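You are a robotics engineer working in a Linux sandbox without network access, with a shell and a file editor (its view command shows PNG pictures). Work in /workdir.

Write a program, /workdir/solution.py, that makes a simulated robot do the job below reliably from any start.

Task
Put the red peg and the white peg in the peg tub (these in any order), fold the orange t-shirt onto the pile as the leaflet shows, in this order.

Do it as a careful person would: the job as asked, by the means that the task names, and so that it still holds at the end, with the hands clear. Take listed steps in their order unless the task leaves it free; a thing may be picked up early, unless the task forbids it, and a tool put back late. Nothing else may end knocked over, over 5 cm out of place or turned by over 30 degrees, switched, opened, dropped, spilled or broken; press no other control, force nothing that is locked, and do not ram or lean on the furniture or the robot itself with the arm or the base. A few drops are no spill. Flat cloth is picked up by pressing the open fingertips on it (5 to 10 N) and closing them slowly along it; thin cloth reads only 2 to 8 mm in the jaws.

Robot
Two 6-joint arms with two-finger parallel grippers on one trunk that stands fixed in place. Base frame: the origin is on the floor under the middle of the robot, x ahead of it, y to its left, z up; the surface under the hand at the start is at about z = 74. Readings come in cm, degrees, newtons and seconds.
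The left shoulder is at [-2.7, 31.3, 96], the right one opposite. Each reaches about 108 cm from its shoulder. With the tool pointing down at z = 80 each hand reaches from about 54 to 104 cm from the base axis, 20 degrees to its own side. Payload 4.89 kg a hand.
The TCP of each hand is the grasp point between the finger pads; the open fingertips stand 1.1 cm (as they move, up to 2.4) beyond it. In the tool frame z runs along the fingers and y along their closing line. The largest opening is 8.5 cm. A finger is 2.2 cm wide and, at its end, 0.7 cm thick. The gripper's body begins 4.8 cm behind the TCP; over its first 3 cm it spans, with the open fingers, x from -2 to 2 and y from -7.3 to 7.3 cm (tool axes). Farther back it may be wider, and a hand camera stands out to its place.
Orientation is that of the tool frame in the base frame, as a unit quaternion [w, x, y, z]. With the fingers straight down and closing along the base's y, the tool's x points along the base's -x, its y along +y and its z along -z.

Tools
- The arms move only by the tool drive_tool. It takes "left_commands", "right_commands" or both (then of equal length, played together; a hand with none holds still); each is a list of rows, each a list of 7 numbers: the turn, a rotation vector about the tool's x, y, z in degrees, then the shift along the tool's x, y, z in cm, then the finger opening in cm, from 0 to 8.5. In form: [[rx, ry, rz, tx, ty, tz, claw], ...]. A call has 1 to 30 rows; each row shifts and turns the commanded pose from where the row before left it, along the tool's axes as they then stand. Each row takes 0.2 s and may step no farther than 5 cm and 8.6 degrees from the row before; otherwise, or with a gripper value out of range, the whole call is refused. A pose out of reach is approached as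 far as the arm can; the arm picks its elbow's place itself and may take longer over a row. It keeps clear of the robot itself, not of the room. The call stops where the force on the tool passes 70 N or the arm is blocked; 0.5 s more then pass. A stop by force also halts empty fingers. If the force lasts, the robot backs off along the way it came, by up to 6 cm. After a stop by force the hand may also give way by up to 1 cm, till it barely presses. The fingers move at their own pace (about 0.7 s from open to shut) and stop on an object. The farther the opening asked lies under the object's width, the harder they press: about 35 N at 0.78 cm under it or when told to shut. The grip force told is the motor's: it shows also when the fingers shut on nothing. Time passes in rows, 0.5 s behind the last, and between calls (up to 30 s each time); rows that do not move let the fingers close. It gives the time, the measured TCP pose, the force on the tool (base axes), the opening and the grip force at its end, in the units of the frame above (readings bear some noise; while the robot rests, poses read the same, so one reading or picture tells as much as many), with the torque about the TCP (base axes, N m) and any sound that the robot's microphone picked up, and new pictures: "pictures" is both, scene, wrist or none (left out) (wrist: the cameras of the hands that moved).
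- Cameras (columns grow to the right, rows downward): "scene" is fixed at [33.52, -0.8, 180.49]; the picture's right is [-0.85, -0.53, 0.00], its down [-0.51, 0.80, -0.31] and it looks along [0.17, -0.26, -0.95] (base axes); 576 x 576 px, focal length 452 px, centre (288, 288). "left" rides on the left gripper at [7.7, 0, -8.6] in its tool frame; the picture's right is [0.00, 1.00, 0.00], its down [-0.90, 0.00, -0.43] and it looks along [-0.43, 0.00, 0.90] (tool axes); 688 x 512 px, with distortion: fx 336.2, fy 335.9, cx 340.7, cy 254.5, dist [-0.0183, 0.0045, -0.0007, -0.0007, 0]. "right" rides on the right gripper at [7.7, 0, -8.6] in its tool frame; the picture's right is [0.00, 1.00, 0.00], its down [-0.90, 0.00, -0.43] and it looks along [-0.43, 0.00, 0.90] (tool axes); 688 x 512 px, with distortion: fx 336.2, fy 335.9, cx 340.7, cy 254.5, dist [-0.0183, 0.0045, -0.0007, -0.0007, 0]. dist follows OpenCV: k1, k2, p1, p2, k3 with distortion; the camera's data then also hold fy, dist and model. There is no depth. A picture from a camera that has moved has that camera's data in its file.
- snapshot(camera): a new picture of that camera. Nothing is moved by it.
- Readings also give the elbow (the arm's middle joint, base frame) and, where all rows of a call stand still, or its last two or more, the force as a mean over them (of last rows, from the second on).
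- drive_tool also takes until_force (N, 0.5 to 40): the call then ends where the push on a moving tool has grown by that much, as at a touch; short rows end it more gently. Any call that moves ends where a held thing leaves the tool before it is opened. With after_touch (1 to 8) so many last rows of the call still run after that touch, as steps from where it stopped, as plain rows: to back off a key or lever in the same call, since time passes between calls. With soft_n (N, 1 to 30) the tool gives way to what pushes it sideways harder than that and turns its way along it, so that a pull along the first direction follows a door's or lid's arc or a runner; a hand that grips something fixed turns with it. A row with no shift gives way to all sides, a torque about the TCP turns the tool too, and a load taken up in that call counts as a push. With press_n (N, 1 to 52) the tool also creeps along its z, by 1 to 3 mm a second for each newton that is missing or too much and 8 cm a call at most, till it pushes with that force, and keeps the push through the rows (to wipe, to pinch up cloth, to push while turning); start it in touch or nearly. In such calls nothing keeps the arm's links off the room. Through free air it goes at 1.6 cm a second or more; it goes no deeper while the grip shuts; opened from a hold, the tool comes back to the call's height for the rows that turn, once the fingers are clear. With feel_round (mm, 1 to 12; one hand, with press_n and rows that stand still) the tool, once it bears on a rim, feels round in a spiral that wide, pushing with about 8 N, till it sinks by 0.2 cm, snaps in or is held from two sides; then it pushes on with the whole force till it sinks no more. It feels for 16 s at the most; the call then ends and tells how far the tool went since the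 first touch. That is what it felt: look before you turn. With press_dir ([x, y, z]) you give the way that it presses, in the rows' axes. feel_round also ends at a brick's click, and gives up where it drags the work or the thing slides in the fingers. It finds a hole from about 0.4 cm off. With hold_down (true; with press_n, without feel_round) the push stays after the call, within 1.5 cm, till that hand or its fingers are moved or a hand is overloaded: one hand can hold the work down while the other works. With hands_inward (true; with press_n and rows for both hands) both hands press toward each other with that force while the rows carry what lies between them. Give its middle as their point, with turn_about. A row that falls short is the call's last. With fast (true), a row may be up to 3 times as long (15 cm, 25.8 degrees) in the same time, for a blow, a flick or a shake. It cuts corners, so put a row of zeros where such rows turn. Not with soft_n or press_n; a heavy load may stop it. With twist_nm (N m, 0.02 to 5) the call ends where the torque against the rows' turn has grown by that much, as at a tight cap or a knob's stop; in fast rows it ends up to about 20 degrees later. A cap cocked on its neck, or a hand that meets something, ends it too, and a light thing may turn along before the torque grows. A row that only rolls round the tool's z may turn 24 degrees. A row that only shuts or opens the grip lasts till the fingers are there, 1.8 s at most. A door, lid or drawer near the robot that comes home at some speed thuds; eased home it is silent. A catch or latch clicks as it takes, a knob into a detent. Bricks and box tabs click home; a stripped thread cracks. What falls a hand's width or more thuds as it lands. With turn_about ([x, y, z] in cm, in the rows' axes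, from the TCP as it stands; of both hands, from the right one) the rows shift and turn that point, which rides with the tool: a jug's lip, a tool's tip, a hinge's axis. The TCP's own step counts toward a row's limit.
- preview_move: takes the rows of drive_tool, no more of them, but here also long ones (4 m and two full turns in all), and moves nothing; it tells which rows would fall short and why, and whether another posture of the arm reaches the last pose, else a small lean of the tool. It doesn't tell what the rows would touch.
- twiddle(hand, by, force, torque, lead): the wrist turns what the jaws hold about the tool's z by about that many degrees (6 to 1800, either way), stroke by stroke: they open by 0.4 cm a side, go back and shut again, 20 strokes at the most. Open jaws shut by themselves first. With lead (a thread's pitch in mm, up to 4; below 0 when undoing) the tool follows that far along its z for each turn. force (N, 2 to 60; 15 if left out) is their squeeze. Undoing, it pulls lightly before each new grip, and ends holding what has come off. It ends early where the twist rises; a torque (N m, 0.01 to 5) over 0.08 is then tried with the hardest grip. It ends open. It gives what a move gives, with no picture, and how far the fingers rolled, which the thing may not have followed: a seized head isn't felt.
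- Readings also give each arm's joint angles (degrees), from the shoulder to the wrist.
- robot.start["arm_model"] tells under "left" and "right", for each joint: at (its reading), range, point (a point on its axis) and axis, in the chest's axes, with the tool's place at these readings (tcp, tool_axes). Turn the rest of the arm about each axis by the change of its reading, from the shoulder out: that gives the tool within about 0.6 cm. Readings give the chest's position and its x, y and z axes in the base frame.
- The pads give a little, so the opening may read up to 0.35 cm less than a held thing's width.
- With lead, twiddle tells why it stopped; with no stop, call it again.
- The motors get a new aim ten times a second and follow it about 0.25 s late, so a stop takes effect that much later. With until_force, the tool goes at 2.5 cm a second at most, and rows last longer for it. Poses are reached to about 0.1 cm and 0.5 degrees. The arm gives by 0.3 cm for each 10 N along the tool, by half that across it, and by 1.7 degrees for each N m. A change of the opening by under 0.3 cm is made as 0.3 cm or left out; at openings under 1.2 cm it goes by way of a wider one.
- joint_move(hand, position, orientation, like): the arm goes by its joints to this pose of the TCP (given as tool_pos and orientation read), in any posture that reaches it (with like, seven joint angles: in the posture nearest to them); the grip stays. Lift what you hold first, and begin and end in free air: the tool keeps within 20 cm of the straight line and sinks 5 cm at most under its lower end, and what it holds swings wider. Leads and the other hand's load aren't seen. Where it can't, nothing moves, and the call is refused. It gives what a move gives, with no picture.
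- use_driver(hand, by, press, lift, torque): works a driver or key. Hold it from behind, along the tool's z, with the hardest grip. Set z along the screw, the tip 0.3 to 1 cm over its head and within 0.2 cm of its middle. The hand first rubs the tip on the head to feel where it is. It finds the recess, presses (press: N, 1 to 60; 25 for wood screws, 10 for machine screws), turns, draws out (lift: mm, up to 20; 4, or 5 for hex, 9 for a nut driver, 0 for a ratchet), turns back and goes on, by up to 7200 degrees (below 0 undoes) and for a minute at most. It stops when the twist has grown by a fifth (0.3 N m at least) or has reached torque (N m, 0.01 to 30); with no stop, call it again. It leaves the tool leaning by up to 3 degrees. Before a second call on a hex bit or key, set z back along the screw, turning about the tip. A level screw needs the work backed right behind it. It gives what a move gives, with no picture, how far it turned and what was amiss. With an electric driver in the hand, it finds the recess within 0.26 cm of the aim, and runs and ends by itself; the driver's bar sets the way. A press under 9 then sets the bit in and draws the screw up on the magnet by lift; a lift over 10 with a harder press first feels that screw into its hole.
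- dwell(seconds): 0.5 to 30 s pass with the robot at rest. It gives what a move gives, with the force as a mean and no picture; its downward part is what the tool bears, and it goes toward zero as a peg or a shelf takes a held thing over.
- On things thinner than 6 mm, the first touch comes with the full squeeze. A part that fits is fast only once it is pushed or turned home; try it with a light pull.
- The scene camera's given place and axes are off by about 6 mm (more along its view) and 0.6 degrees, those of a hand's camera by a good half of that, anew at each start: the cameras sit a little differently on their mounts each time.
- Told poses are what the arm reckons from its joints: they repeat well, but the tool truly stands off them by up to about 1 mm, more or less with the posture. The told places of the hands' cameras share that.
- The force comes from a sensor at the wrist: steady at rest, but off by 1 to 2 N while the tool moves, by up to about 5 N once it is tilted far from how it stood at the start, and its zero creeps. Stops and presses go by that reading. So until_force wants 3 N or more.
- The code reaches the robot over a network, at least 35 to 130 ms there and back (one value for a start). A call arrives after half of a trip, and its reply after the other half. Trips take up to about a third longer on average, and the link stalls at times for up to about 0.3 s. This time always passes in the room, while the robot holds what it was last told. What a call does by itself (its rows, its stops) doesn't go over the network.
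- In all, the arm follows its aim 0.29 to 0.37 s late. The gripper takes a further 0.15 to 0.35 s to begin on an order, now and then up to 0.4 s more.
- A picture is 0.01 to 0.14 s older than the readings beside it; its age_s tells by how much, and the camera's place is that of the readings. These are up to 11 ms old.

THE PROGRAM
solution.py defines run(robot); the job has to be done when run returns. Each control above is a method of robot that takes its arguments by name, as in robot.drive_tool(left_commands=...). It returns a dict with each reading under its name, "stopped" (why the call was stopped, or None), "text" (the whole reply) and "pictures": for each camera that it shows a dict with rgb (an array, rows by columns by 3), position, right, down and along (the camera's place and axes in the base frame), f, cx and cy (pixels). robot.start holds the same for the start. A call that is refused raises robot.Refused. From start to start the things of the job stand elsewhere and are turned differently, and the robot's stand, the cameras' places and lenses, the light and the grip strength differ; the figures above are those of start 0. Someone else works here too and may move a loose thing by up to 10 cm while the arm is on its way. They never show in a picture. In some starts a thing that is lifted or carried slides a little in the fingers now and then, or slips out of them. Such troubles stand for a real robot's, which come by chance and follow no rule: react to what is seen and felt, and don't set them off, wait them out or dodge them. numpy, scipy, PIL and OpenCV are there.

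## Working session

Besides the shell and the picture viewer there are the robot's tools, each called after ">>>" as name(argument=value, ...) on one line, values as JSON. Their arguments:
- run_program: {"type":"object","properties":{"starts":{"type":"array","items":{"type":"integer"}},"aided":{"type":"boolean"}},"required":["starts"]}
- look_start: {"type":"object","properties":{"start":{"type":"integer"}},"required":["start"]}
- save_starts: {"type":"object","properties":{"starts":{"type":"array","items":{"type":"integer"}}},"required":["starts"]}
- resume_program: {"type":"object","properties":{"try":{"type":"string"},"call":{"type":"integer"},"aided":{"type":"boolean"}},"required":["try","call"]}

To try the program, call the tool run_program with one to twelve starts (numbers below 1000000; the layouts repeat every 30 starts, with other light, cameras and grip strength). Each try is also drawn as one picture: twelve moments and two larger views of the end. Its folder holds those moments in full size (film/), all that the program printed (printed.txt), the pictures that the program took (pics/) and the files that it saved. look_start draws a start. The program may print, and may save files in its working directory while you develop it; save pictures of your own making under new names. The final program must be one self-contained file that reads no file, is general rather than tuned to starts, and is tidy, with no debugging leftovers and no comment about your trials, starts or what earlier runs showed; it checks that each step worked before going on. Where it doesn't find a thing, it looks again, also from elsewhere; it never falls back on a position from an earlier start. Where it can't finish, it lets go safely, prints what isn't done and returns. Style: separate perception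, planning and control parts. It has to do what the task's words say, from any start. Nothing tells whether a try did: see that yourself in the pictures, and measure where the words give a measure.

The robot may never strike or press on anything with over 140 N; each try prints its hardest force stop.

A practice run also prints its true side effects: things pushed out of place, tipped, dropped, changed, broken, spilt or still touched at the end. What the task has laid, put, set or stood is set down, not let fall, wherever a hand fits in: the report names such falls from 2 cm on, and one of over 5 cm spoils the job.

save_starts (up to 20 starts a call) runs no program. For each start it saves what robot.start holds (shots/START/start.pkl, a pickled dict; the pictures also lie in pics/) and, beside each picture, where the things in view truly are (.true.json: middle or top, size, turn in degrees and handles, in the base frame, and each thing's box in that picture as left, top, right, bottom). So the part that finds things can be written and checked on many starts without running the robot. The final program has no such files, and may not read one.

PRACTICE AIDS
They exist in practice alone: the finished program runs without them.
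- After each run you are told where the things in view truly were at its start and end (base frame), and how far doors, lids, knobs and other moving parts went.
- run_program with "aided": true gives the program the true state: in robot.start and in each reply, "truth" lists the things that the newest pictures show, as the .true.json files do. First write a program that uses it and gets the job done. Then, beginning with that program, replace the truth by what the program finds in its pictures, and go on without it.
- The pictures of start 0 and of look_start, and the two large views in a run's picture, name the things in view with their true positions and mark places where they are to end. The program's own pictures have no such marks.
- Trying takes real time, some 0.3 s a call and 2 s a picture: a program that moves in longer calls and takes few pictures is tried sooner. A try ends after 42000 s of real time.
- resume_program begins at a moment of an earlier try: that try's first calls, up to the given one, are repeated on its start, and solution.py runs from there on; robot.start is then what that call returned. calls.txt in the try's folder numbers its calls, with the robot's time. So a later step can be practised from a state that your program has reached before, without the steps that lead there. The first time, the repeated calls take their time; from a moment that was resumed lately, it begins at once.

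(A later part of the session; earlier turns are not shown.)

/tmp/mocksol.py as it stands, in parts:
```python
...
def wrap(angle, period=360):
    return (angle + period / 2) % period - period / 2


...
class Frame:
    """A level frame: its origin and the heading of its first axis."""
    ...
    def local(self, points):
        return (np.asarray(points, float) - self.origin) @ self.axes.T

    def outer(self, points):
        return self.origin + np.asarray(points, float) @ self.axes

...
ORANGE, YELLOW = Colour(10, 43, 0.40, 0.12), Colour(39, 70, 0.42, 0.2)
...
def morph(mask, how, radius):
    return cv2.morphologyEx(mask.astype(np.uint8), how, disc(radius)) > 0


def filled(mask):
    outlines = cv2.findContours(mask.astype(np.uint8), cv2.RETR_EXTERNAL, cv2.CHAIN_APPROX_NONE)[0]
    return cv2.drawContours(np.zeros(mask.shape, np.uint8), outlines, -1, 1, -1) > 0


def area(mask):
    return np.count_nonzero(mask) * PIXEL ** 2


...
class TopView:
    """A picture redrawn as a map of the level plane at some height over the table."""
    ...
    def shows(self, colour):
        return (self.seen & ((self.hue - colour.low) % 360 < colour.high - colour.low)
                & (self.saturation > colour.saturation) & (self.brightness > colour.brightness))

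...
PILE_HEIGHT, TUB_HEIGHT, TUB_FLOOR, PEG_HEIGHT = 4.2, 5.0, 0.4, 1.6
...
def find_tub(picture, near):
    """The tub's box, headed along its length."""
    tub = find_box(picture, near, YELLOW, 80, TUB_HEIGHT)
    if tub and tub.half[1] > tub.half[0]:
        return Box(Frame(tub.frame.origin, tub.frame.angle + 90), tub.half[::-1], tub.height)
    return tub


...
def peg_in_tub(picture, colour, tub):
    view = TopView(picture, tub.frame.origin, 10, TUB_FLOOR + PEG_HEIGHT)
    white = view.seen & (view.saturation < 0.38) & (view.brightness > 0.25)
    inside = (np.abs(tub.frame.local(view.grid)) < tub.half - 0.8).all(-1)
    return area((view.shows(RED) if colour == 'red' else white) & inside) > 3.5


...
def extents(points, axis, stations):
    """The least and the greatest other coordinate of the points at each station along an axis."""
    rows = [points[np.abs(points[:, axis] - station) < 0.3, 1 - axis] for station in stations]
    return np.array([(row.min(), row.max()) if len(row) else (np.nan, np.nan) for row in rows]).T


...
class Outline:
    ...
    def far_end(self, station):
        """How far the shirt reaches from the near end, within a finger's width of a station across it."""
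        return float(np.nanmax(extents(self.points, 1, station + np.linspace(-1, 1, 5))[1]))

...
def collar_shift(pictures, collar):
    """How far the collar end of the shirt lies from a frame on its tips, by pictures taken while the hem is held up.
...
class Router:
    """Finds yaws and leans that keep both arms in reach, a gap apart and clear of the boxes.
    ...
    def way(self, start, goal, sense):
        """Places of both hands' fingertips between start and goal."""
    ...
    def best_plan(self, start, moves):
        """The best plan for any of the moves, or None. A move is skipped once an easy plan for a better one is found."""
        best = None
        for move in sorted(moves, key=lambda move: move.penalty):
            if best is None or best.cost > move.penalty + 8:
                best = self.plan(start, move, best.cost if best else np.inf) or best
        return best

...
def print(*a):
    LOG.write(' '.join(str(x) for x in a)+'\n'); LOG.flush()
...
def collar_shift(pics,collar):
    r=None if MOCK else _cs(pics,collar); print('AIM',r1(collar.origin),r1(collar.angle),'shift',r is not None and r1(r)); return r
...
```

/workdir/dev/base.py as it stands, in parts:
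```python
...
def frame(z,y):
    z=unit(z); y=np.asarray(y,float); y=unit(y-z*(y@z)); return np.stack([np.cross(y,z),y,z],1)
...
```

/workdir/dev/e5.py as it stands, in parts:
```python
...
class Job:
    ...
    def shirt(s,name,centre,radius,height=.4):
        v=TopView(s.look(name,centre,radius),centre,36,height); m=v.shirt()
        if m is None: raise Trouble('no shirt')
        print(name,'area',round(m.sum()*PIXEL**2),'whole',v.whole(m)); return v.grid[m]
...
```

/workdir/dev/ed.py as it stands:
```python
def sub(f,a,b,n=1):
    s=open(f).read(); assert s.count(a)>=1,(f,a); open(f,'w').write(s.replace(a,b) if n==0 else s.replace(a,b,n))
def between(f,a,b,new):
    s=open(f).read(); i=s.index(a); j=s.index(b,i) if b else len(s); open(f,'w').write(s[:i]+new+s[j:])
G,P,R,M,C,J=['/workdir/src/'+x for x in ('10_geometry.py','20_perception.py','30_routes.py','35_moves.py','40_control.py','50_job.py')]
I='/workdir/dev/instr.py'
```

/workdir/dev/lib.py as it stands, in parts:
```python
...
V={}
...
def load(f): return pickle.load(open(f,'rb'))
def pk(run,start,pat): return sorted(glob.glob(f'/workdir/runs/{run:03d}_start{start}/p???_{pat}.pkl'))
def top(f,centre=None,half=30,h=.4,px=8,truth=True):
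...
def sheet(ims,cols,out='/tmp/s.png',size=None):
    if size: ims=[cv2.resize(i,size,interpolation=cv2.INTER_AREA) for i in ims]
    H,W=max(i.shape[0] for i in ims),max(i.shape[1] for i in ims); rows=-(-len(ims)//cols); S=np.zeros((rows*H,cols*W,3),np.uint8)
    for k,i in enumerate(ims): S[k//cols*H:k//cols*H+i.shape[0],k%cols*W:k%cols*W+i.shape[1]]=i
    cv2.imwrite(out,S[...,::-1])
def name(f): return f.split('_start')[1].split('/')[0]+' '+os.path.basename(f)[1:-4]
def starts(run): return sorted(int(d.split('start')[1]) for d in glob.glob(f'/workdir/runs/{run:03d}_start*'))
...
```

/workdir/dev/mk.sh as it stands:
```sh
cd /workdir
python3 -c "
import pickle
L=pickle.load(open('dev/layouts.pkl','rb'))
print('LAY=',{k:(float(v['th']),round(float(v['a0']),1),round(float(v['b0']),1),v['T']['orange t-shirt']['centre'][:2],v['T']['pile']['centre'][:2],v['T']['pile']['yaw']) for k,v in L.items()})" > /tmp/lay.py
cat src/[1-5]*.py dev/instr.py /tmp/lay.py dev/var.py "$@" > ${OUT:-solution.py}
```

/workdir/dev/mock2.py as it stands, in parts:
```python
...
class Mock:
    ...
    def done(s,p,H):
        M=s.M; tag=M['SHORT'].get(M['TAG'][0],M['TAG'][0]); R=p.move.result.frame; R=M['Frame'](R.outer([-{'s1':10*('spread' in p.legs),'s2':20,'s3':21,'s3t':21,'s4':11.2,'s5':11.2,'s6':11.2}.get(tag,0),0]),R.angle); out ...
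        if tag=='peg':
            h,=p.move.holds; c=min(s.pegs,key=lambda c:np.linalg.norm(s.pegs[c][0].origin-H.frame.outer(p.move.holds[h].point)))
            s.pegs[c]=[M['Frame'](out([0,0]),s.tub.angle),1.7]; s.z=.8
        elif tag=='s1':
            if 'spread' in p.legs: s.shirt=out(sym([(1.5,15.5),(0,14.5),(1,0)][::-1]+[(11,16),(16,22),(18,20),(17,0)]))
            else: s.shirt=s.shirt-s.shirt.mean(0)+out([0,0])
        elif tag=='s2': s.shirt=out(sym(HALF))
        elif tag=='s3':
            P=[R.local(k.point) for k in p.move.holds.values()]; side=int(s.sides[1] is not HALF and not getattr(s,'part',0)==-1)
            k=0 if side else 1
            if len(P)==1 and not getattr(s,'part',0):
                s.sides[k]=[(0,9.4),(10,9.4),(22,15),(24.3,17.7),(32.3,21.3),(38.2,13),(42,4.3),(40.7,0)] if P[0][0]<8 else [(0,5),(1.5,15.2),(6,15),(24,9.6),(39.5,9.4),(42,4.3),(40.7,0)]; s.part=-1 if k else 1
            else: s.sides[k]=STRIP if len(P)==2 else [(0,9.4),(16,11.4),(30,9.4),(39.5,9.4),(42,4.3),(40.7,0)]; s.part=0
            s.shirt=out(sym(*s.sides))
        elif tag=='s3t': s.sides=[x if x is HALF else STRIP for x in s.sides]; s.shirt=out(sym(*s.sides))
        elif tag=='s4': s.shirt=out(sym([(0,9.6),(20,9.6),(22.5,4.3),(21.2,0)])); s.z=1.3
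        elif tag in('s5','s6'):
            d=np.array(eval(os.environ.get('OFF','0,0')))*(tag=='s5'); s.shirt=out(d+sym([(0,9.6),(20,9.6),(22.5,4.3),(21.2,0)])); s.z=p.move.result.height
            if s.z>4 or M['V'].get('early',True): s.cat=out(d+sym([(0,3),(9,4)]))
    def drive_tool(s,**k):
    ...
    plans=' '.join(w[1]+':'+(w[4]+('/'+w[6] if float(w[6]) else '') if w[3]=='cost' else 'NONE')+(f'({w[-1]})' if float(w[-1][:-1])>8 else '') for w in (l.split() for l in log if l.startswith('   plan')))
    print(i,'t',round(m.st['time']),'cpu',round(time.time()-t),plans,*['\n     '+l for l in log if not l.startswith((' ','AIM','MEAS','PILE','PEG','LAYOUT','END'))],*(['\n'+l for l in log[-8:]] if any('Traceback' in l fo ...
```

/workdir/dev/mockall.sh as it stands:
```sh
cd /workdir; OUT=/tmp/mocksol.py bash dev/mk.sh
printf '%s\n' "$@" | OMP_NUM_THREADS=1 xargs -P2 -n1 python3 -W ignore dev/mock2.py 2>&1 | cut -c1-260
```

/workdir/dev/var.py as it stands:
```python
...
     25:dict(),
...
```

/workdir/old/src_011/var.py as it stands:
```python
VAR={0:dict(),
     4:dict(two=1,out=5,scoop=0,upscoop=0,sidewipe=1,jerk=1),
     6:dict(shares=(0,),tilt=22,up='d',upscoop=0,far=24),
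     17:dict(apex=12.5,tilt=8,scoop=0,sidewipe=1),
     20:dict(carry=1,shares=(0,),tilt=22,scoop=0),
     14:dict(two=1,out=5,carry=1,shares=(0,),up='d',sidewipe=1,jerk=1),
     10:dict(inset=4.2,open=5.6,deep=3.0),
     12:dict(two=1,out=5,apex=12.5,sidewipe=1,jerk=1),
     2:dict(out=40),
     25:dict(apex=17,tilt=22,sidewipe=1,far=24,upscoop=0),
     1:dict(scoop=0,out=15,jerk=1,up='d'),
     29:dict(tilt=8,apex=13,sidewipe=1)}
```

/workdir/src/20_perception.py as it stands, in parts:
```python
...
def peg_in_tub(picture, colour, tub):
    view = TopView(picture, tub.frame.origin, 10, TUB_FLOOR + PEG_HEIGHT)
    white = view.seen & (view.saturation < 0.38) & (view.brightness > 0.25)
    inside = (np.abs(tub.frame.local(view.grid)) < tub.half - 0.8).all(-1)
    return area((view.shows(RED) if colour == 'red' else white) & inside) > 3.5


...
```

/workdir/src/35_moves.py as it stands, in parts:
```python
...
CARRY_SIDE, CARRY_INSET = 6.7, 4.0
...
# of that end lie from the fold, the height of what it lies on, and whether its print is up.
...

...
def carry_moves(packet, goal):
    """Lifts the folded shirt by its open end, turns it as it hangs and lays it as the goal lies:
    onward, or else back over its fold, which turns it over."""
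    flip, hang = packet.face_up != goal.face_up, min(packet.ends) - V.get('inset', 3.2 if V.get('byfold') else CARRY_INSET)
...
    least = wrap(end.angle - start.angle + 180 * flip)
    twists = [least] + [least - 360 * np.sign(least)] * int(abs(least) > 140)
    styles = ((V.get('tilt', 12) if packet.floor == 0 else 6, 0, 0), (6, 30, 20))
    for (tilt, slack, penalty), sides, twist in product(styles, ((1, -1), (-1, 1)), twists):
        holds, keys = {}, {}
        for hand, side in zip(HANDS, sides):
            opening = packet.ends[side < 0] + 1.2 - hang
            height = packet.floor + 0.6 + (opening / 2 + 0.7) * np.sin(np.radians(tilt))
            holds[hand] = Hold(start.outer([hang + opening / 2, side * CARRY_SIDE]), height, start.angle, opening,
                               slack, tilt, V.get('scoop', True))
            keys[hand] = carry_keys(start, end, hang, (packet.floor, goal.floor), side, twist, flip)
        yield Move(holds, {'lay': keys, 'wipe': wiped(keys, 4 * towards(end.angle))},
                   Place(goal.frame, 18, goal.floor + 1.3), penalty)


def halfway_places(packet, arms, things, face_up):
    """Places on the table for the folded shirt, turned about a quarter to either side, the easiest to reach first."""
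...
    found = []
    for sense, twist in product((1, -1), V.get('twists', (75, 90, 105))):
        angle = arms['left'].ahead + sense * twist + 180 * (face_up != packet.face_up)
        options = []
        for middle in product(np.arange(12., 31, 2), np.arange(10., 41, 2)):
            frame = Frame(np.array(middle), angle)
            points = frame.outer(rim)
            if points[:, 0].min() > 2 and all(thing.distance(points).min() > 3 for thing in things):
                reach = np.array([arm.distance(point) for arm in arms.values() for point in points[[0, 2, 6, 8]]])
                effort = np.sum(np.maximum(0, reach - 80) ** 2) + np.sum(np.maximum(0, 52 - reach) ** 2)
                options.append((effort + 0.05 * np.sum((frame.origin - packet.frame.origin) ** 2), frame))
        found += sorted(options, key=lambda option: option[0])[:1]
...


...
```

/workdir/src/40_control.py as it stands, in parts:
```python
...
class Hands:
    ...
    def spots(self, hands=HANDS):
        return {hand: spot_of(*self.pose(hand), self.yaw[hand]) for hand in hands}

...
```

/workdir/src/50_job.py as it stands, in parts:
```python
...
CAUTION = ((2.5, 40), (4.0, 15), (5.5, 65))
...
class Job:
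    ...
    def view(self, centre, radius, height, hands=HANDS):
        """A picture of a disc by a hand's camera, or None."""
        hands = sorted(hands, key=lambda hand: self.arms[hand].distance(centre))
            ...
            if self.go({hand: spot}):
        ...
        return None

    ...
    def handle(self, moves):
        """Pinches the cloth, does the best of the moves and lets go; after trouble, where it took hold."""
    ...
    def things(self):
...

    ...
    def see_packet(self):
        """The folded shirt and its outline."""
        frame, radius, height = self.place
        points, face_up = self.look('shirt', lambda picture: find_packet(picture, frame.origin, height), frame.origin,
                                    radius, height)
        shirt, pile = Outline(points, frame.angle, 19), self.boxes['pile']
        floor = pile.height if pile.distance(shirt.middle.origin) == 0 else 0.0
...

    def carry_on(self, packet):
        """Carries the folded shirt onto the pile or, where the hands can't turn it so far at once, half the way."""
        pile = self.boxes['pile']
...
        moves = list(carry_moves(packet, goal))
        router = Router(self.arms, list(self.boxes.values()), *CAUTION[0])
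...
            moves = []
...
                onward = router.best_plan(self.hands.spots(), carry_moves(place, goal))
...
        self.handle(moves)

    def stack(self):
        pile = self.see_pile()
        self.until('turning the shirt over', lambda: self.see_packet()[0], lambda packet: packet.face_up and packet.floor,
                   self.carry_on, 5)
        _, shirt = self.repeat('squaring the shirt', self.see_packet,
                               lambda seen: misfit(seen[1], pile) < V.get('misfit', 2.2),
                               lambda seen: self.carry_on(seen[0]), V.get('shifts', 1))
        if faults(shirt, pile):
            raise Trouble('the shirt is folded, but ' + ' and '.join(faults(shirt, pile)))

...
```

```bash
cd /workdir; cat > /tmp/e.py <<'E'
from ed import *
sub(M,'''    start, end = (Frame(place.frame.outer([-max(packet.ends) / 2, 0]), place.frame.angle) for place in (packet, goal))
''','''    start, end = (Frame(place.frame.origin, place.frame.angle + 180 * V.get('byfold', 0)) for place in (packet, goal))
    start, end = (Frame(frame.outer([-packet.length / 2, 0]), frame.angle) for frame in (start, end))
''')
sub(M,"Packet = namedtuple('Packet', 'frame ends floor face_up')","Packet = namedtuple('Packet', 'frame length ends floor face_up')")
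sub(M,"half = np.array([max(packet.ends) / 2, 10])","half = np.array([packet.length / 2, 10])")
sub(M,"rim = np.array([(x, y) for x in (-1, 0, 1, 1.45) for y in (-1, 0, 1)]) * half","rim = np.array([(x, y) for x in (-1, 0, 1, 1.45 - 2.9 * V.get('byfold', 0)) for y in (-1, 0, 1)]) * half")
sub(M,"return [Packet(frame, packet.ends, 0.0, face_up) for _, frame in sorted(found, key=lambda option: option[0])]",
      "return [packet._replace(frame=frame, face_up=face_up) for _, frame in sorted(found, key=lambda option: option[0])]")
sub(M,"min(packet.ends) - V.get('inset', CARRY_INSET)","min(packet.ends) - V.get('inset', 3.2 if V.get('byfold') else CARRY_INSET)")
between(J,"        return Packet(shirt.middle","    def stack",'''        ends = [shirt.far_end(side * CARRY_SIDE) for side in (1, -1)]
        if V.get('byfold'):
            ends = [shirt.length - np.nanmin(extents(shirt.points, 1, side * CARRY_SIDE + np.linspace(-1, 1, 5))[0]) for side in (-1, 1)]
        return Packet(shirt.middle, shirt.length, ends, floor, face_up), shirt

    def carry_on(self, packet):
        """Carries the folded shirt onto the pile or, where the hands can't turn it so far at once, half the way."""
        pile = self.boxes['pile']
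        goal = packet._replace(frame=pile.frame, floor=pile.height, face_up=True)
        moves = list(carry_moves(packet, goal))
        router = Router(self.arms, list(self.boxes.values()), *CAUTION[0])
        half_turn = abs(wrap(goal.frame.angle - packet.frame.angle + 180 * (not packet.face_up))) > 150
        if half_turn and (V.get('two') or router.best_plan(self.hands.spots(), moves) is None):
            moves = []
            for place in halfway_places(packet, self.arms, self.things(), V.get('early', True))[:4]:
                onward = router.best_plan(self.hands.spots(), carry_moves(place, goal))
                moves += [replace(move, penalty=move.penalty + onward.cost) for move in carry_moves(packet, place) if onward]
        self.handle(moves)

''')
open('/workdir/dev/var.py','w').write('''RE=dict(misfit=0.3)
VAR={1:dict(),
     29:dict(byfold=1),
     2:dict(byfold=1,scoop=0),
     7:dict(scoop=0),
     25:dict(),
     14:dict(RE),
     4:dict(RE,byfold=1),
     13:dict(two=1),
     0:dict(two=1,early=False),
     10:dict(two=1,scoop=0),
     17:dict(two=1,early=False,scoop=0),
     6:dict(two=1,byfold=1,scoop=0)}
''')
K='/workdir/dev/mock2.py'
sub(K,"if s.z>4 or M['V'].get('early',True):","if s.z>4 or M['V'].get('early',True):")
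sub(K,"not l.startswith((' ','MEAS',","not l.startswith((' ','AIM','MEAS',")
sub(K,"-{'s1':10*('spread' in p.legs),'s2':20,'s3':21,'s3t':21,'s4':11.2,","-{'s1':10*('spread' in p.legs),'s2':20,'s3':21,'s3t':21,'s4':11.2,")
E
dev/py /tmp/e.py; (bash dev/mockall.sh 14 1 13 2 0 29 4 7 10 25 17 6 > /tmp/mock.out 2>&1 &); cat > /tmp/a.py <<'E'
from lib import *
for s in starts(13):
    for f in pk(13,s,'s4hang_left'):
        p=load(f); T=p['truth']['orange t-shirt']; c=np.mean([x[1] for x in p['spots'].values()]); ang=p['spots']['left'][3]+90
        r=collar_shift([p],Frame(np.array([26.,c]),ang)); print(name(f),np.round(T['neck'],1),round(c,1),r is not None and np.round(r+[26,c],1))
E
dev/py /tmp/a.py; sleep 540; cat /tmp/mock.out
```

```text
151 059_s4hang_left [28.5 11.2  0.3] 10.7 [30.5 12. ]
152 067_s4hang_left [26.6 15.8  0.2] 16.3 [28.  15.1]
163 058_s4hang_left [26.6 23.7  0.2] 21.5 [28.5 22.9]
164 070_s4hang_left [27.7 23.3  0.2] 19.2 [27.9 23.5]
167 066_s4hang_left [33.2 23.1  0.2] 9.7 False
168 077_s4hang_left [27.4 17.1  0.3] 11.9 [28.8 16.1]
170 065_s4hang_left [27.  31.5  0.2] 29.3 [28.3 30.3]
175 067_s4hang_left [27.9 10.4  0.2] 10.8 [28.3  9. ]
179 073_s4hang_left [26.  12.3  0.2] 11.1 [27.2  9.1]
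1 t 247 cpu 53 peg:0.1 peg:0.1 s1:19.5 s2:81.7 s2:NONE s3:7.6 s3:74.7/60 s3:1.9 s3t:0.4 s4:7.0 s5:41.3(12.1s) s5:41.3(12.3s)
13 t 239 cpu 32 peg:10.9/6.2 peg:5.6 s1:0.6 s2:18.1 s2:8.0 s3:6.7 s3:7.8 s4:4.9 s5:26.3 s5:31.2 s5:34.3 s5:34.9 s5:47.5/34.3 s5:34.1
14 t 228 cpu 89 peg:0.3 peg:1.7 s1:0.5 s2:11.0 s2:7.5 s3:3.5 s3:7.5 s4:5.4 s5:40.9(37.2s) s5:40.9(35.8s)
0 t 240 cpu 41 peg:0.5 peg:2.1 s1:2.8 s2:6.6 s2:3.7 s3:4.4 s3:3.8 s4:8.9 s5:31.3 s5:21.4 s5:30.3 s5:22.0 s5:38.5/30.3(10.6s) s5:30.5
2 t 248 cpu 54 peg:0.2 peg:0.2 s1:38.3/8 s2:203.6/5 s2:NONE s3:38.1/12 s3:107.3/96 s3:2.1 s3t:2.6 s4:12.9 s5:81.8/20(14.9s) s5:81.8/20(14.0s)
29 t 225 cpu 50 peg:0.1 peg:0.2 s1:8.3 s2:55.8 s2:NONE s3:4.8 s3:56.0 s4:6.5 s5:36.1(11.2s) s5:36.1(11.2s)
4 t 222 cpu 93 peg:0.4 peg:5.3 s1:0.5 s2:0.3 s2:3.6 s3:3.9 s3:3.5 s4:4.1 s5:61.4(38.4s) s5:61.4(40.2s)
7 t 215 cpu 66 peg:0.1 peg:0.2 s1:14.6 s2:76.5/5 s2:NONE s3:5.9 s3:66.8/36(8.6s) s4:7.9 s5:63.4/20(19.6s) s5:63.4/20(18.2s)
10 t 233 cpu 55 peg:16.5/6.2 s1:5.5 s2:38.6 s2:17.0 s3:13.3 s3:16.8 s4:8.6 s5:49.0(10.4s) s5:22.8 s5:77.2/20(15.4s) s5:70.3/20(9.7s) s5:60.9/22.8 s5:22.7
25 t 272 cpu 47 peg:0.1 peg:0.2 s1:79.1/60 s1:23.6/4 s2:132.5/5 s2:NONE s3:11.1 s3:103.9/84 s3:1.9 s3t:1.8 s4:10.6 s5:90.8/20(10.1s) s5:90.8/20(9.3s)
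6 t 249 cpu 33 peg:3.9 peg:1.9 s1:1.2 s2:0.7 s2:3.5 s3:3.7 s3:3.5 s4:4.3 s5:27.7 s5:20.8 s5:20.1 s5:25.8 s5:35.9/25.8(9.6s) s5:26.1
17 t 264 cpu 47 peg:0.3 peg:0.2 s1:2.6 s2:25.0 s2:NONE(15.6s) s3:3.2 s3:5.5 s4:19.3 s5:27.8 s5:21.6 s5:19.9 s5:10.5 s5:30.1/10.5 s5:10.6
```

```bash
cd /workdir; grep -E "PEG|peg" /tmp/mock/10/log.txt | head -12; tail -22 /tmp/mock/14/log.txt | cut -c1-190; bash dev/mk.sh; cp -r src old/src_014; python3 -c "import ast;ast.parse(open('solution.py').read())"
```

```text
   picture 4 peg right
   picture 5 peg right
   picture 6 peg right
PEG red [11.5, -7.9] 284.0 4.2 true
   plan peg 2.5 cost 16.5 pen 6.2 {'r': [11.5, -7.9, 374.0]} to [40.7, -3.6, 0.0] 0.5s
   picture 7 peg right
   picture 8 peg right
   picture 9 peg right
   picture 10 peg right
  t=196.4 real=88 n=25   l:[24.0, 32.5, 7.3, 90.0, -12.0, -8.0] w=5.199999999999999 F=[0.0, 0.0, 0.0] r:[24.0, 19.1, 7.3, 90.0, -12.0, 20.0] w=5.199999999999999 F=[0.0, 0.0, 0.0]
  t=197.4 real=88 n=2   l:[24.0, 32.5, 1.3, 90.0, -12.0, -8.0] w=5.199999999999999 F=[0.0, 0.0, 0.0] r:[24.0, 19.1, 1.3, 90.0, -12.0, 20.0] w=5.199999999999999 F=[0.0, 0.0, 0.0]
  t=200.2 real=88 n=11 {'press_n': 7}  l:[21.4, 32.5, 0.7, 90.0, -12.0, -8.0] w=0.4 F=[0.0, 0.0, 0.0] r:[21.4, 19.0, 0.7, 90.0, -12.0, 20.0] w=0.4 F=[0.0, 0.0, 0.0]
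  t=206.8 real=88 n=30   l:[11.1, -7.7, 25.6, -45.3, -10.8, -2.1] w=0.4 F=[0.0, 0.0, 0.0] r:[1.6, 1.9, 25.6, -45.3, 17.9, 6.4] w=0.4 F=[0.0, 0.0, 0.0]
  t=210.8 real=88 n=17   l:[24.0, -15.8, 5.9, -84.0, -10.7, -2.6] w=0.4 F=[0.0, 0.0, 0.0] r:[22.6, -2.5, 5.9, -84.0, 38.7, -8.6] w=0.4 F=[0.0, 0.0, 0.0]
  t=211.8 real=88 n=2   l:[24.0, -15.8, 5.9, -84.0, -10.7, -2.6] w=2.5 F=[0.0, 0.0, 0.0] r:[22.6, -2.5, 5.9, -84.0, 38.7, -8.6] w=2.5 F=[0.0, 0.0, 0.0]
  t=213.0 real=88 n=3   l:[27.9, -15.4, 5.9, -84.0, -10.6, -3.0] w=2.5 F=[0.0, 0.0, 0.0] r:[26.5, -2.1, 5.9, -84.0, 38.5, -9.6] w=2.5 F=[0.0, 0.0, 0.0]
  t=214.0 real=88 n=2   l:[27.9, -15.4, 5.9, -84.0, -10.6, -3.0] w=3.6 F=[0.0, 0.0, 0.0] r:[26.5, -2.1, 5.9, -84.0, 38.5, -9.6] w=3.6 F=[0.0, 0.0, 0.0]
  t=215.0 real=88 n=2   l:[27.9, -15.4, 12.9, -84.0, -10.6, -3.0] w=3.6 F=[0.0, 0.0, 0.0] r:[26.5, -2.1, 12.9, -84.0, 38.5, -9.6] w=3.6 F=[0.0, 0.0, 0.0]
  t=221.6 real=89 n=30   l:[13.8, 56.8, 33.0, 19.0, -0.0, 0.0] w=3.6 F=[0.0, 0.0, 0.0] r:[20.7, -10.8, 33.2, 18.6, 0.0, -0.0] w=8.5 F=[0.0, 0.0, 0.0]
  t=223.2 real=89 n=5   l:[6.2, 77.6, 38.0, 40.0, -0.0, 0.0] w=3.6 F=[0.0, 0.0, 0.0] r:[20.7, -7.2, 38.3, 30.9, -8.6, -5.1] w=8.5 F=[0.0, 0.0, 0.0]
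   picture 32 s5 right
MEAS s5 up True floor 4.2 at [16.2, -9.9] 5.9 off goal [-0.0, -0.0] -0.1 len 22.8 ends [22.2, 22.3] misfit 0.0 [] 
     left [9.7, 9.8, 9.8, 9.8, 9.8] 
     right [-9.8, -9.7, -9.7, -9.7, -9.7]
  t=224.2 real=89 n=2   l:[6.1, 77.6, 38.0, 40.0, 0.0, -0.0] w=3.6 F=[0.0, 0.0, 0.0] r:[20.7, -7.2, 38.3, 30.9, -8.6, -5.1] w=8.5 F=[0.0, 0.0, 0.0]
   picture 33 s6 right
MEAS s6 up True floor 4.2 at [16.2, -9.9] 5.9 off goal [-0.0, -0.0] -0.1 len 22.8 ends [22.2, 22.3] misfit 0.0 [] 
     left [9.7, 9.8, 9.8, 9.8, 9.8] 
     right [-9.8, -9.7, -9.7, -9.7, -9.7]
  t=227.8 real=89 n=15   l:[6.1, 77.6, 38.0, 40.0, -0.0, -0.0] w=3.6 F=[0.0, 0.0, 0.0] r:[6.1, -73.2, 38.0, -40.0, 0.0, 0.0] w=8.5 F=[0.0, 0.0, 0.0]
END
```

```bash
cd /workdir; cat > /tmp/a.py <<'E'
from lib import *
import itertools
for run,s in ((10,10),(12,130),(13,159),(13,167)):
    for f in pk(run,s,'peg_*')[:3]:
        p=load(f); T=p['truth']
        if 'peg tub' not in T: continue
        tub=find_tub(p,T['peg tub']['centre'][:2])
        print(name(f),tub and (np.round(tub.frame.origin,1),[c for c in ('white','red') if peg_in_tub(p,c,tub)]))
E
dev/py /tmp/a.py; python3 -c "
import pickle
l=pickle.load(open('/workdir/dev/layouts.pkl','rb'))[10]; print({k:v.get('centre') for k,v in l['T'].items()})"
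```

```text
10 005_peg_right (array([37.5, -7.1]), [])
10 006_peg_right None
130 006_peg_right (array([37.1, -7.6]), [])
130 007_peg_right None
159 005_peg_right (array([ 37.5, -13. ]), [])
159 006_peg_right (array([ 36.8, -12.9]), ['white'])
167 005_peg_left (array([39.8, -4.2]), [])
167 006_peg_right None
{'red peg': [71.5, -15.4, 79.0], 'white peg': [78.1, -18.2, 79.0], 'orange t-shirt': [73.8, 21.7, 77.2], 'pile': [74.6, -17.3, 77.1], 'pile0': [75.7, -16.7, 75.0]}
```

```bash
cd /workdir; cat > /tmp/a.py <<'E'
from lib import *
fs=pk(13,159,'peg_*')[1:3]
sheet([load(f)['rgb'] for f in fs]+[top(f,centre=(37,-13),half=14,h=2,px=16) for f in fs],2)
E
dev/py /tmp/a.py
```

```text
(no output)
```

View /tmp/s.png

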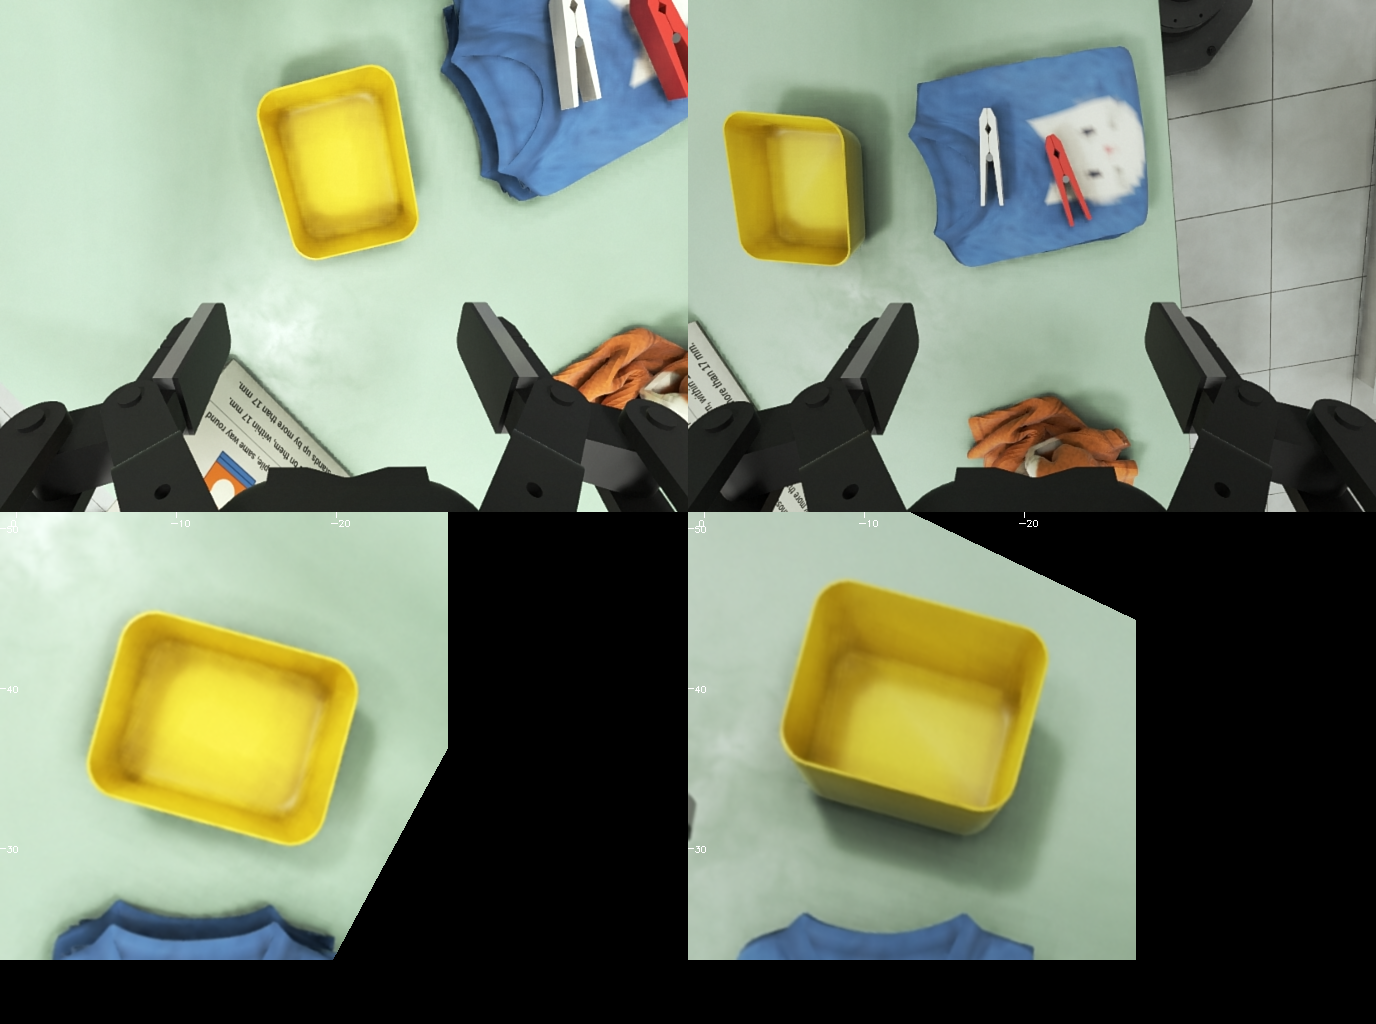

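```bash
cd /workdir; cat > /tmp/e.py <<'E'
from ed import *
sub(P,'''    inside = (np.abs(tub.frame.local(view.grid)) < tub.half - 0.8).all(-1)
    return area(''','''    inside = morph(filled(morph(view.shows(YELLOW), cv2.MORPH_CLOSE, 1.4)), cv2.MORPH_ERODE, 0.6)
    return area(''')
sub(P,"view = TopView(picture, tub.frame.origin, 10, TUB_FLOOR + PEG_HEIGHT)","view = TopView(picture, tub.frame.origin, 12, TUB_FLOOR + PEG_HEIGHT)")
E
dev/py /tmp/e.py; cat > /tmp/a.py <<'E'
from lib import *
n=bad=0
for run in (10,12,13):
  for s in starts(run):
    for f in pk(run,s,'peg_*'):
        p=load(f); T=p['truth']
        if 'peg tub' not in T: continue
        c=T['peg tub']['centre'][:2]; tub=find_tub(p,c)
        if not tub or min(x[2] for x in p['spots'].values())<13: continue
        got=[k for k in ('white','red') if peg_in_tub(p,k,tub)]
        true=[k for k in ('white','red') if k+' peg' in T and np.linalg.norm(T[k+' peg']['centre'][:2]-c)<6]
        n+=1
        if got!=true: bad+=1; print(name(f),got,true)
print(n,bad)
E
dev/py /tmp/a.py; bash dev/mockall.sh 10; bash dev/mk.sh; rm -rf old/src_014; cp -r src old/src_014
```

```text
142 0
10 t 246 cpu 56 peg:24.5/6.2 peg:16.5/6.2 s1:5.5 s2:38.6 s2:17.0 s3:13.3 s3:16.8 s4:8.6 s5:49.0(10.1s) s5:22.8 s5:77.2/20(12.7s) s5:70.3/20(10.0s) s5:60.9/22.8 s5:22.7
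```

>>> run_program(starts=[180,181,182,184,186,187,190,193,194,197,205,209], aided=true)

```text
start 180: the program ran to its end; ended at 482 s after 280 calls; force stops 0; side effects: none; picture: runs/014_start180/film.png
truly, at the start (base frame, cm): red peg middle [37.1, -48.9, 79.0], turned -74.0 degrees; peg tub top [67.7, -43.5, 74.4], turned -98.0 degrees; white peg middle [43.8, -51.5, 79.0], turned -94.0 degrees; orange t-shirt middle [37.2, -8.6, 77.2], its own corners (two of the hem, then the upper outer ends) [[45.1, -8.5, 74.1], [37.8, -9.0, 74.1], [32.6, 1.4, 74.1], [42.4, -16.5, 74.1]], the middle of its top edge [28.9, -6.0, 74.5], 20% lying open; folded blue t-shirt middle [40.2, -50.7, 77.1], turned -85.0 degrees
truly, at the end (base frame, cm): red peg middle [65.2, -43.4, 75.2], turned -96.0 degrees; peg tub top [67.6, -43.6, 74.4], turned -98.0 degrees; white peg middle [68.6, -43.7, 75.2], turned -98.0 degrees; orange t-shirt middle [54.7, -12.0, 74.7], its own corners (two of the hem, then the upper outer ends) [[49.4, 8.3, 75.5], [56.3, 9.9, 75.7], [51.6, -22.6, 75.3], [38.2, -18.1, 74.8]], the middle of its top edge [58.4, -31.1, 74.4], 60% lying open

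start 181: the program ran to its end; ended at 568 s after 316 calls; force stops 0; side effects: none; picture: runs/014_start181/film.png
truly, at the start (base frame, cm): red peg middle [58.4, -1.0, 79.0], turned -124.0 degrees; peg tub top [81.5, -21.1, 74.4], turned -149.0 degrees; white peg middle [60.7, -7.8, 79.0], turned -144.0 degrees; orange t-shirt middle [88.8, 22.1, 77.2], its own corners (two of the hem, then the upper outer ends) [[95.5, 17.9, 74.1], [89.1, 21.5, 74.1], [90.5, 33.0, 74.1], [88.8, 12.7, 74.1]], the middle of its top edge [83.3, 28.9, 74.5], 21% lying open; folded blue t-shirt middle [59.0, -4.5, 77.1], turned -135.0 degrees; peg tub middle [81.5, -21.1, 76.5], turned -149.0 degrees; folded blue t-shirt middle [60.0, -5.0, 75.0], turned -137.0 degrees
truly, at the end (base frame, cm): red peg middle [81.0, -19.3, 75.2], turned -147.0 degrees; peg tub top [81.5, -21.1, 74.4], turned -149.0 degrees; white peg middle [82.5, -22.5, 75.2], turned -152.0 degrees; orange t-shirt middle [58.0, -3.8, 80.2], its own corners (two of the hem, then the upper outer ends) [[70.2, -5.7, 80.0], [64.2, 6.4, 79.5], [53.4, -10.6, 80.9], [58.3, -6.3, 78.3]], the middle of its top edge [51.3, -11.0, 81.6], 25% lying open

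start 182: the program ran to its end; ended at 427 s after 252 calls; force stops 0; side effects: none; picture: runs/014_start182/film.png
truly, at the start (base frame, cm): red peg middle [70.5, 2.4, 79.0], turned -118.0 degrees; peg tub top [91.7, -17.9, 74.4], turned -156.0 degrees; white peg middle [73.5, -4.1, 79.0], turned -138.0 degrees; orange t-shirt middle [87.7, 21.4, 77.2], its own corners (two of the hem, then the upper outer ends) [[93.6, 16.1, 74.1], [88.0, 20.7, 74.1], [91.3, 31.8, 74.1], [86.1, 12.1, 74.1]], the middle of its top edge [83.5, 29.0, 74.5], 21% lying open; folded blue t-shirt middle [71.5, -1.0, 77.1], turned -129.0 degrees; folded blue t-shirt middle [73.0, -1.3, 75.0], turned -132.0 degrees; peg tub middle [91.7, -17.9, 76.5], turned -156.0 degrees
truly, at the end (base frame, cm): red peg middle [90.9, -16.4, 75.2], turned -160.0 degrees; peg tub top [91.7, -17.9, 74.4], turned -156.0 degrees; white peg middle [92.3, -19.5, 75.2], turned -157.0 degrees; orange t-shirt middle [71.3, -0.8, 79.7], its own corners (two of the hem, then the upper outer ends) [[82.9, -0.7, 80.1], [75.7, -8.1, 79.1], [67.7, -8.2, 80.0], [76.3, 2.4, 79.7]], the middle of its top edge [80.4, -7.2, 78.4], 28% lying open

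start 184: the program ran to its end; ended at 388 s after 229 calls; force stops 0; side effects: none; picture: runs/014_start184/film.png
truly, at the start (base frame, cm): red peg middle [43.8, -30.0, 79.0], turned -75.0 degrees; peg tub top [70.0, -30.9, 74.4], turned -98.0 degrees; white peg middle [50.4, -32.7, 79.0], turned -95.0 degrees; orange t-shirt middle [44.2, 0.8, 77.2], its own corners (two of the hem, then the upper outer ends) [[52.1, 1.3, 74.1], [44.9, 0.4, 74.1], [39.2, 10.6, 74.1], [49.8, -6.9, 74.1]], the middle of its top edge [35.8, 3.0, 74.5], 20% lying open; folded blue t-shirt middle [46.9, -31.9, 77.1], turned -86.0 degrees; folded blue t-shirt middle [48.1, -31.2, 75.0], turned -89.0 degrees; leaflet middle [97.4, 4.4, 87.3], turned -91.0 degrees; peg tub middle [70.0, -30.9, 76.5], turned -98.0 degrees
truly, at the end (base frame, cm): red peg middle [68.6, -30.6, 75.2], turned -98.0 degrees; peg tub top [70.0, -30.9, 74.4], turned -98.0 degrees; white peg middle [72.0, -31.3, 75.2], turned -100.0 degrees; orange t-shirt middle [46.6, -31.7, 79.2], its own corners (two of the hem, then the upper outer ends) [[53.4, -19.6, 78.5], [56.0, -39.4, 75.6], [53.3, -31.4, 78.9], [52.5, -29.8, 78.7]], the middle of its top edge [57.8, -32.0, 77.2], 32% lying open

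start 186: the program ran to its end; ended at 453 s after 279 calls; force stops 0; side effects: none; picture: runs/014_start186/film.png
truly, at the start (base frame, cm): red peg middle [38.3, -30.2, 79.0], turned -78.0 degrees; peg tub top [67.5, -28.7, 74.4], turned -97.0 degrees; white peg middle [44.8, -33.2, 79.0], turned -98.0 degrees; orange t-shirt middle [41.5, 5.4, 77.2], its own corners (two of the hem, then the upper outer ends) [[49.4, 4.8, 74.1], [42.1, 5.0, 74.1], [37.9, 15.8, 74.1], [45.9, -2.9, 74.1]], the middle of its top edge [33.5, 8.8, 74.5], 20% lying open; folded blue t-shirt middle [41.3, -32.1, 77.1], turned -89.0 degrees; folded blue t-shirt middle [42.3, -31.7, 75.0], turned -91.0 degrees; peg tub middle [67.5, -28.7, 76.5], turned -97.0 degrees; leaflet middle [90.2, 7.8, 87.3], turned -95.0 degrees
truly, at the end (base frame, cm): red peg middle [65.5, -28.6, 75.2], turned -94.0 degrees; peg tub top [67.5, -28.7, 74.4], turned -97.0 degrees; white peg middle [69.1, -28.7, 75.2], turned -101.0 degrees; orange t-shirt middle [39.4, -32.6, 79.6], its own corners (two of the hem, then the upper outer ends) [[44.7, -25.3, 78.5], [46.6, -39.5, 78.7], [43.2, -31.7, 79.2], [44.6, -28.1, 79.9]], the middle of its top edge [51.3, -35.4, 78.3], 31% lying open

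start 187: the program ran to its end; ended at 430 s after 267 calls; force stops 0; side effects: none; picture: runs/014_start187/film.png
truly, at the start (base frame, cm): red peg middle [59.0, -7.6, 79.0], turned -123.0 degrees; peg tub top [74.8, -31.6, 74.4], turned -144.0 degrees; white peg middle [61.4, -14.4, 79.0], turned -143.0 degrees; orange t-shirt middle [85.0, 11.5, 77.2], its own corners (two of the hem, then the upper outer ends) [[92.6, 9.0, 74.1], [85.5, 10.9, 74.1], [84.0, 22.5, 74.1], [87.3, 2.3, 74.1]], the middle of its top edge [78.0, 16.7, 74.5], 20% lying open; peg tub middle [74.8, -31.6, 76.5], turned -144.0 degrees; folded blue t-shirt middle [59.7, -11.1, 77.1], turned -134.0 degrees
truly, at the end (base frame, cm): red peg middle [73.8, -29.8, 75.2], turned -142.0 degrees; peg tub top [74.8, -31.6, 74.4], turned -144.0 degrees; white peg middle [76.0, -32.4, 75.2], turned -145.0 degrees; orange t-shirt middle [57.3, -11.3, 80.3], its own corners (two of the hem, then the upper outer ends) [[41.2, -6.3, 76.6], [52.4, -21.3, 74.4], [56.6, -16.4, 78.2], [64.2, -7.2, 79.0]], the middle of its top edge [61.3, -10.4, 80.0], 25% lying open

start 190: the program ran to its end; ended at 537 s after 304 calls; force stops 0; side effects: none; picture: runs/014_start190/film.png
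truly, at the start (base frame, cm): red peg middle [71.5, -15.4, 79.0], turned -76.0 degrees; peg tub top [98.2, -13.7, 74.4], turned -115.0 degrees; white peg middle [78.1, -18.2, 79.0], turned -96.0 degrees; orange t-shirt middle [73.8, 21.7, 77.2], its own corners (two of the hem, then the upper outer ends) [[81.8, 21.4, 74.1], [74.5, 21.3, 74.1], [69.8, 31.9, 74.1], [78.6, 13.5, 74.1]], the middle of its top edge [65.7, 24.7, 74.5], 21% lying open; folded blue t-shirt middle [74.6, -17.3, 77.1], turned -87.0 degrees; folded blue t-shirt middle [75.7, -16.7, 75.0], turned -89.0 degrees
truly, at the end (base frame, cm): red peg middle [98.8, -15.1, 75.2], turned -98.0 degrees; peg tub top [100.2, -17.2, 74.4], turned -98.0 degrees; white peg middle [101.5, -15.5, 75.2], turned -98.0 degrees; orange t-shirt middle [70.0, -15.9, 76.3], its own corners (two of the hem, then the upper outer ends) [[82.4, -27.5, 79.3], [76.9, -11.7, 78.3], [81.1, -12.2, 79.9], [60.2, -25.5, 61.2]], the middle of its top edge [60.8, -17.0, 72.7], 34% lying open

start 193: the program ran to its end; ended at 367 s after 243 calls; force stops 1, the hardest at 76 N; side effects: none; picture: runs/014_start193/film.png
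truly, at the start (base frame, cm): red peg middle [67.1, -34.6, 79.0], turned -75.0 degrees; peg tub top [94.5, -36.9, 74.4], turned -102.0 degrees; white peg middle [73.7, -37.2, 79.0], turned -95.0 degrees; orange t-shirt middle [70.4, 0.4, 77.2], its own corners (two of the hem, then the upper outer ends) [[78.3, -0.1, 74.1], [71.0, 0.0, 74.1], [66.6, 10.8, 74.1], [75.0, -7.9, 74.1]], the middle of its top edge [62.3, 3.6, 74.5], 21% lying open; folded blue t-shirt middle [70.2, -36.4, 77.1], turned -85.0 degrees; folded blue t-shirt middle [71.4, -35.7, 75.0], turned -88.0 degrees; peg tub middle [94.5, -36.9, 76.5], turned -102.0 degrees
truly, at the end (base frame, cm): red peg middle [92.5, -36.8, 75.2], turned -101.0 degrees; peg tub top [94.5, -36.9, 74.4], turned -102.0 degrees; white peg middle [96.0, -37.2, 75.2], turned -104.0 degrees; orange t-shirt middle [68.0, -36.5, 79.5], its own corners (two of the hem, then the upper outer ends) [[77.8, -33.3, 79.1], [79.6, -37.6, 79.7], [68.2, -36.5, 78.7], [66.5, -32.2, 79.7]], the middle of its top edge [78.2, -36.1, 79.4], 26% lying open

start 194: the program ran to its end; ended at 460 s after 249 calls; force stops 0; side effects: none; picture: runs/014_start194/film.png
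truly, at the start (base frame, cm): red peg middle [52.8, -10.4, 79.0], turned -73.0 degrees; peg tub top [81.4, -9.5, 74.4], turned -118.0 degrees; white peg middle [59.5, -12.8, 79.0], turned -93.0 degrees; orange t-shirt middle [57.0, 19.2, 77.2], its own corners (two of the hem, then the upper outer ends) [[64.5, 16.7, 74.1], [57.5, 18.7, 74.1], [56.0, 30.2, 74.1], [59.2, 10.1, 74.1]], the middle of its top edge [50.0, 24.5, 74.5], 20% lying open; folded blue t-shirt middle [55.9, -12.1, 77.1], turned -84.0 degrees; folded blue t-shirt middle [57.1, -11.2, 75.0], turned -86.0 degrees; peg tub middle [81.4, -9.5, 76.5], turned -118.0 degrees
truly, at the end (base frame, cm): red peg middle [80.0, -8.8, 75.2], turned -119.0 degrees; peg tub top [81.4, -9.5, 74.4], turned -118.0 degrees; white peg middle [83.1, -10.4, 75.2], turned -117.0 degrees; orange t-shirt middle [48.1, -15.7, 78.4], its own corners (two of the hem, then the upper outer ends) [[62.2, -3.2, 78.5], [52.9, -13.0, 83.1], [39.5, -21.0, 73.8], [46.9, -11.3, 78.8]], the middle of its top edge [47.0, -26.7, 75.8], 31% lying open

start 197: the program ran to its end; ended at 374 s after 229 calls; force stops 0; side effects: none; picture: runs/014_start197/film.png
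truly, at the start (base frame, cm): red peg middle [37.5, 0.1, 79.0], turned -76.0 degrees; peg tub top [65.6, 4.5, 74.4], turned -93.0 degrees; white peg middle [44.1, -2.7, 79.0], turned -96.0 degrees; orange t-shirt middle [41.6, 38.5, 77.2], its own corners (two of the hem, then the upper outer ends) [[49.0, 35.6, 74.1], [42.0, 37.9, 74.1], [41.1, 49.5, 74.1], [43.4, 29.2, 74.1]], the middle of its top edge [34.8, 44.0, 74.5], 20% lying open; folded blue t-shirt middle [40.5, -1.8, 77.1], turned -87.0 degrees; folded blue t-shirt middle [41.7, -1.2, 75.0], turned -90.0 degrees; peg tub middle [65.6, 4.5, 76.5], turned -93.0 degrees
truly, at the end (base frame, cm): red peg middle [63.9, 5.7, 75.2], turned -93.0 degrees; peg tub top [65.7, 4.4, 74.4], turned -93.0 degrees; white peg middle [67.4, 5.2, 75.2], turned -93.0 degrees; orange t-shirt middle [40.4, -2.2, 79.5], its own corners (two of the hem, then the upper outer ends) [[50.6, -0.2, 79.5], [51.0, -5.0, 80.0], [39.2, -0.9, 79.7], [40.0, 0.4, 78.9]], the middle of its top edge [50.4, -1.3, 80.5], 26% lying open

start 205: the program ran to its end; ended at 406 s after 253 calls; force stops 0; side effects: none; picture: runs/014_start205/film.png
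truly, at the start (base frame, cm): red peg middle [66.6, -8.9, 79.0], turned -122.0 degrees; peg tub top [87.7, -26.3, 74.4], turned -163.0 degrees; white peg middle [69.2, -15.5, 79.0], turned -142.0 degrees; orange t-shirt middle [100.9, 19.8, 77.2], its own corners (two of the hem, then the upper outer ends) [[107.5, 15.3, 74.1], [101.3, 19.1, 74.1], [103.1, 30.6, 74.1], [100.6, 10.3, 74.1]], the middle of its top edge [95.7, 26.7, 74.5], 21% lying open; folded blue t-shirt middle [67.4, -12.3, 77.1], turned -133.0 degrees; folded blue t-shirt middle [68.5, -12.7, 75.0], turned -135.0 degrees; peg tub middle [87.7, -26.3, 76.5], turned -163.0 degrees
truly, at the end (base frame, cm): red peg middle [87.5, -24.8, 75.2], turned -161.0 degrees; peg tub top [87.7, -26.3, 74.4], turned -163.0 degrees; white peg middle [88.3, -28.2, 75.2], turned -165.0 degrees; orange t-shirt middle [58.9, -5.9, 72.5], its own corners (two of the hem, then the upper outer ends) [[73.6, -13.1, 80.7], [70.3, -24.0, 79.6], [49.3, -2.7, 67.4], [55.7, 0.7, 61.9]], the middle of its top edge [50.8, -6.3, 57.5], 36% lying open

start 209: the program ran to its end; ended at 413 s after 242 calls; force stops 0; side effects: none; picture: runs/014_start209/film.png
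truly, at the start (base frame, cm): red peg middle [54.6, -6.6, 79.0], turned -120.0 degrees; peg tub top [74.9, -28.0, 74.4], turned -128.0 degrees; white peg middle [57.4, -13.2, 79.0], turned -140.0 degrees; orange t-shirt middle [86.0, 20.7, 77.2], its own corners (two of the hem, then the upper outer ends) [[90.7, 14.3, 74.1], [86.1, 19.9, 74.1], [91.7, 30.2, 74.1], [82.5, 11.9, 74.1]], the middle of its top edge [83.4, 29.0, 74.5], 21% lying open; peg tub middle [74.9, -28.0, 76.5], turned -128.0 degrees; folded blue t-shirt middle [55.5, -10.1, 77.1], turned -131.0 degrees; folded blue t-shirt middle [56.8, -10.5, 75.0], turned -134.0 degrees
truly, at the end (base frame, cm): red peg middle [73.8, -26.9, 75.2], turned -128.0 degrees; peg tub top [74.9, -28.0, 74.4], turned -128.0 degrees; white peg middle [76.7, -29.0, 75.2], turned -131.0 degrees; orange t-shirt middle [55.8, -8.3, 79.6], its own corners (two of the hem, then the upper outer ends) [[66.9, -9.4, 78.8], [56.1, -17.2, 78.8], [58.1, -7.7, 79.4], [61.3, -6.7, 79.3]], the middle of its top edge [63.5, -16.7, 78.3], 29% lying open
```

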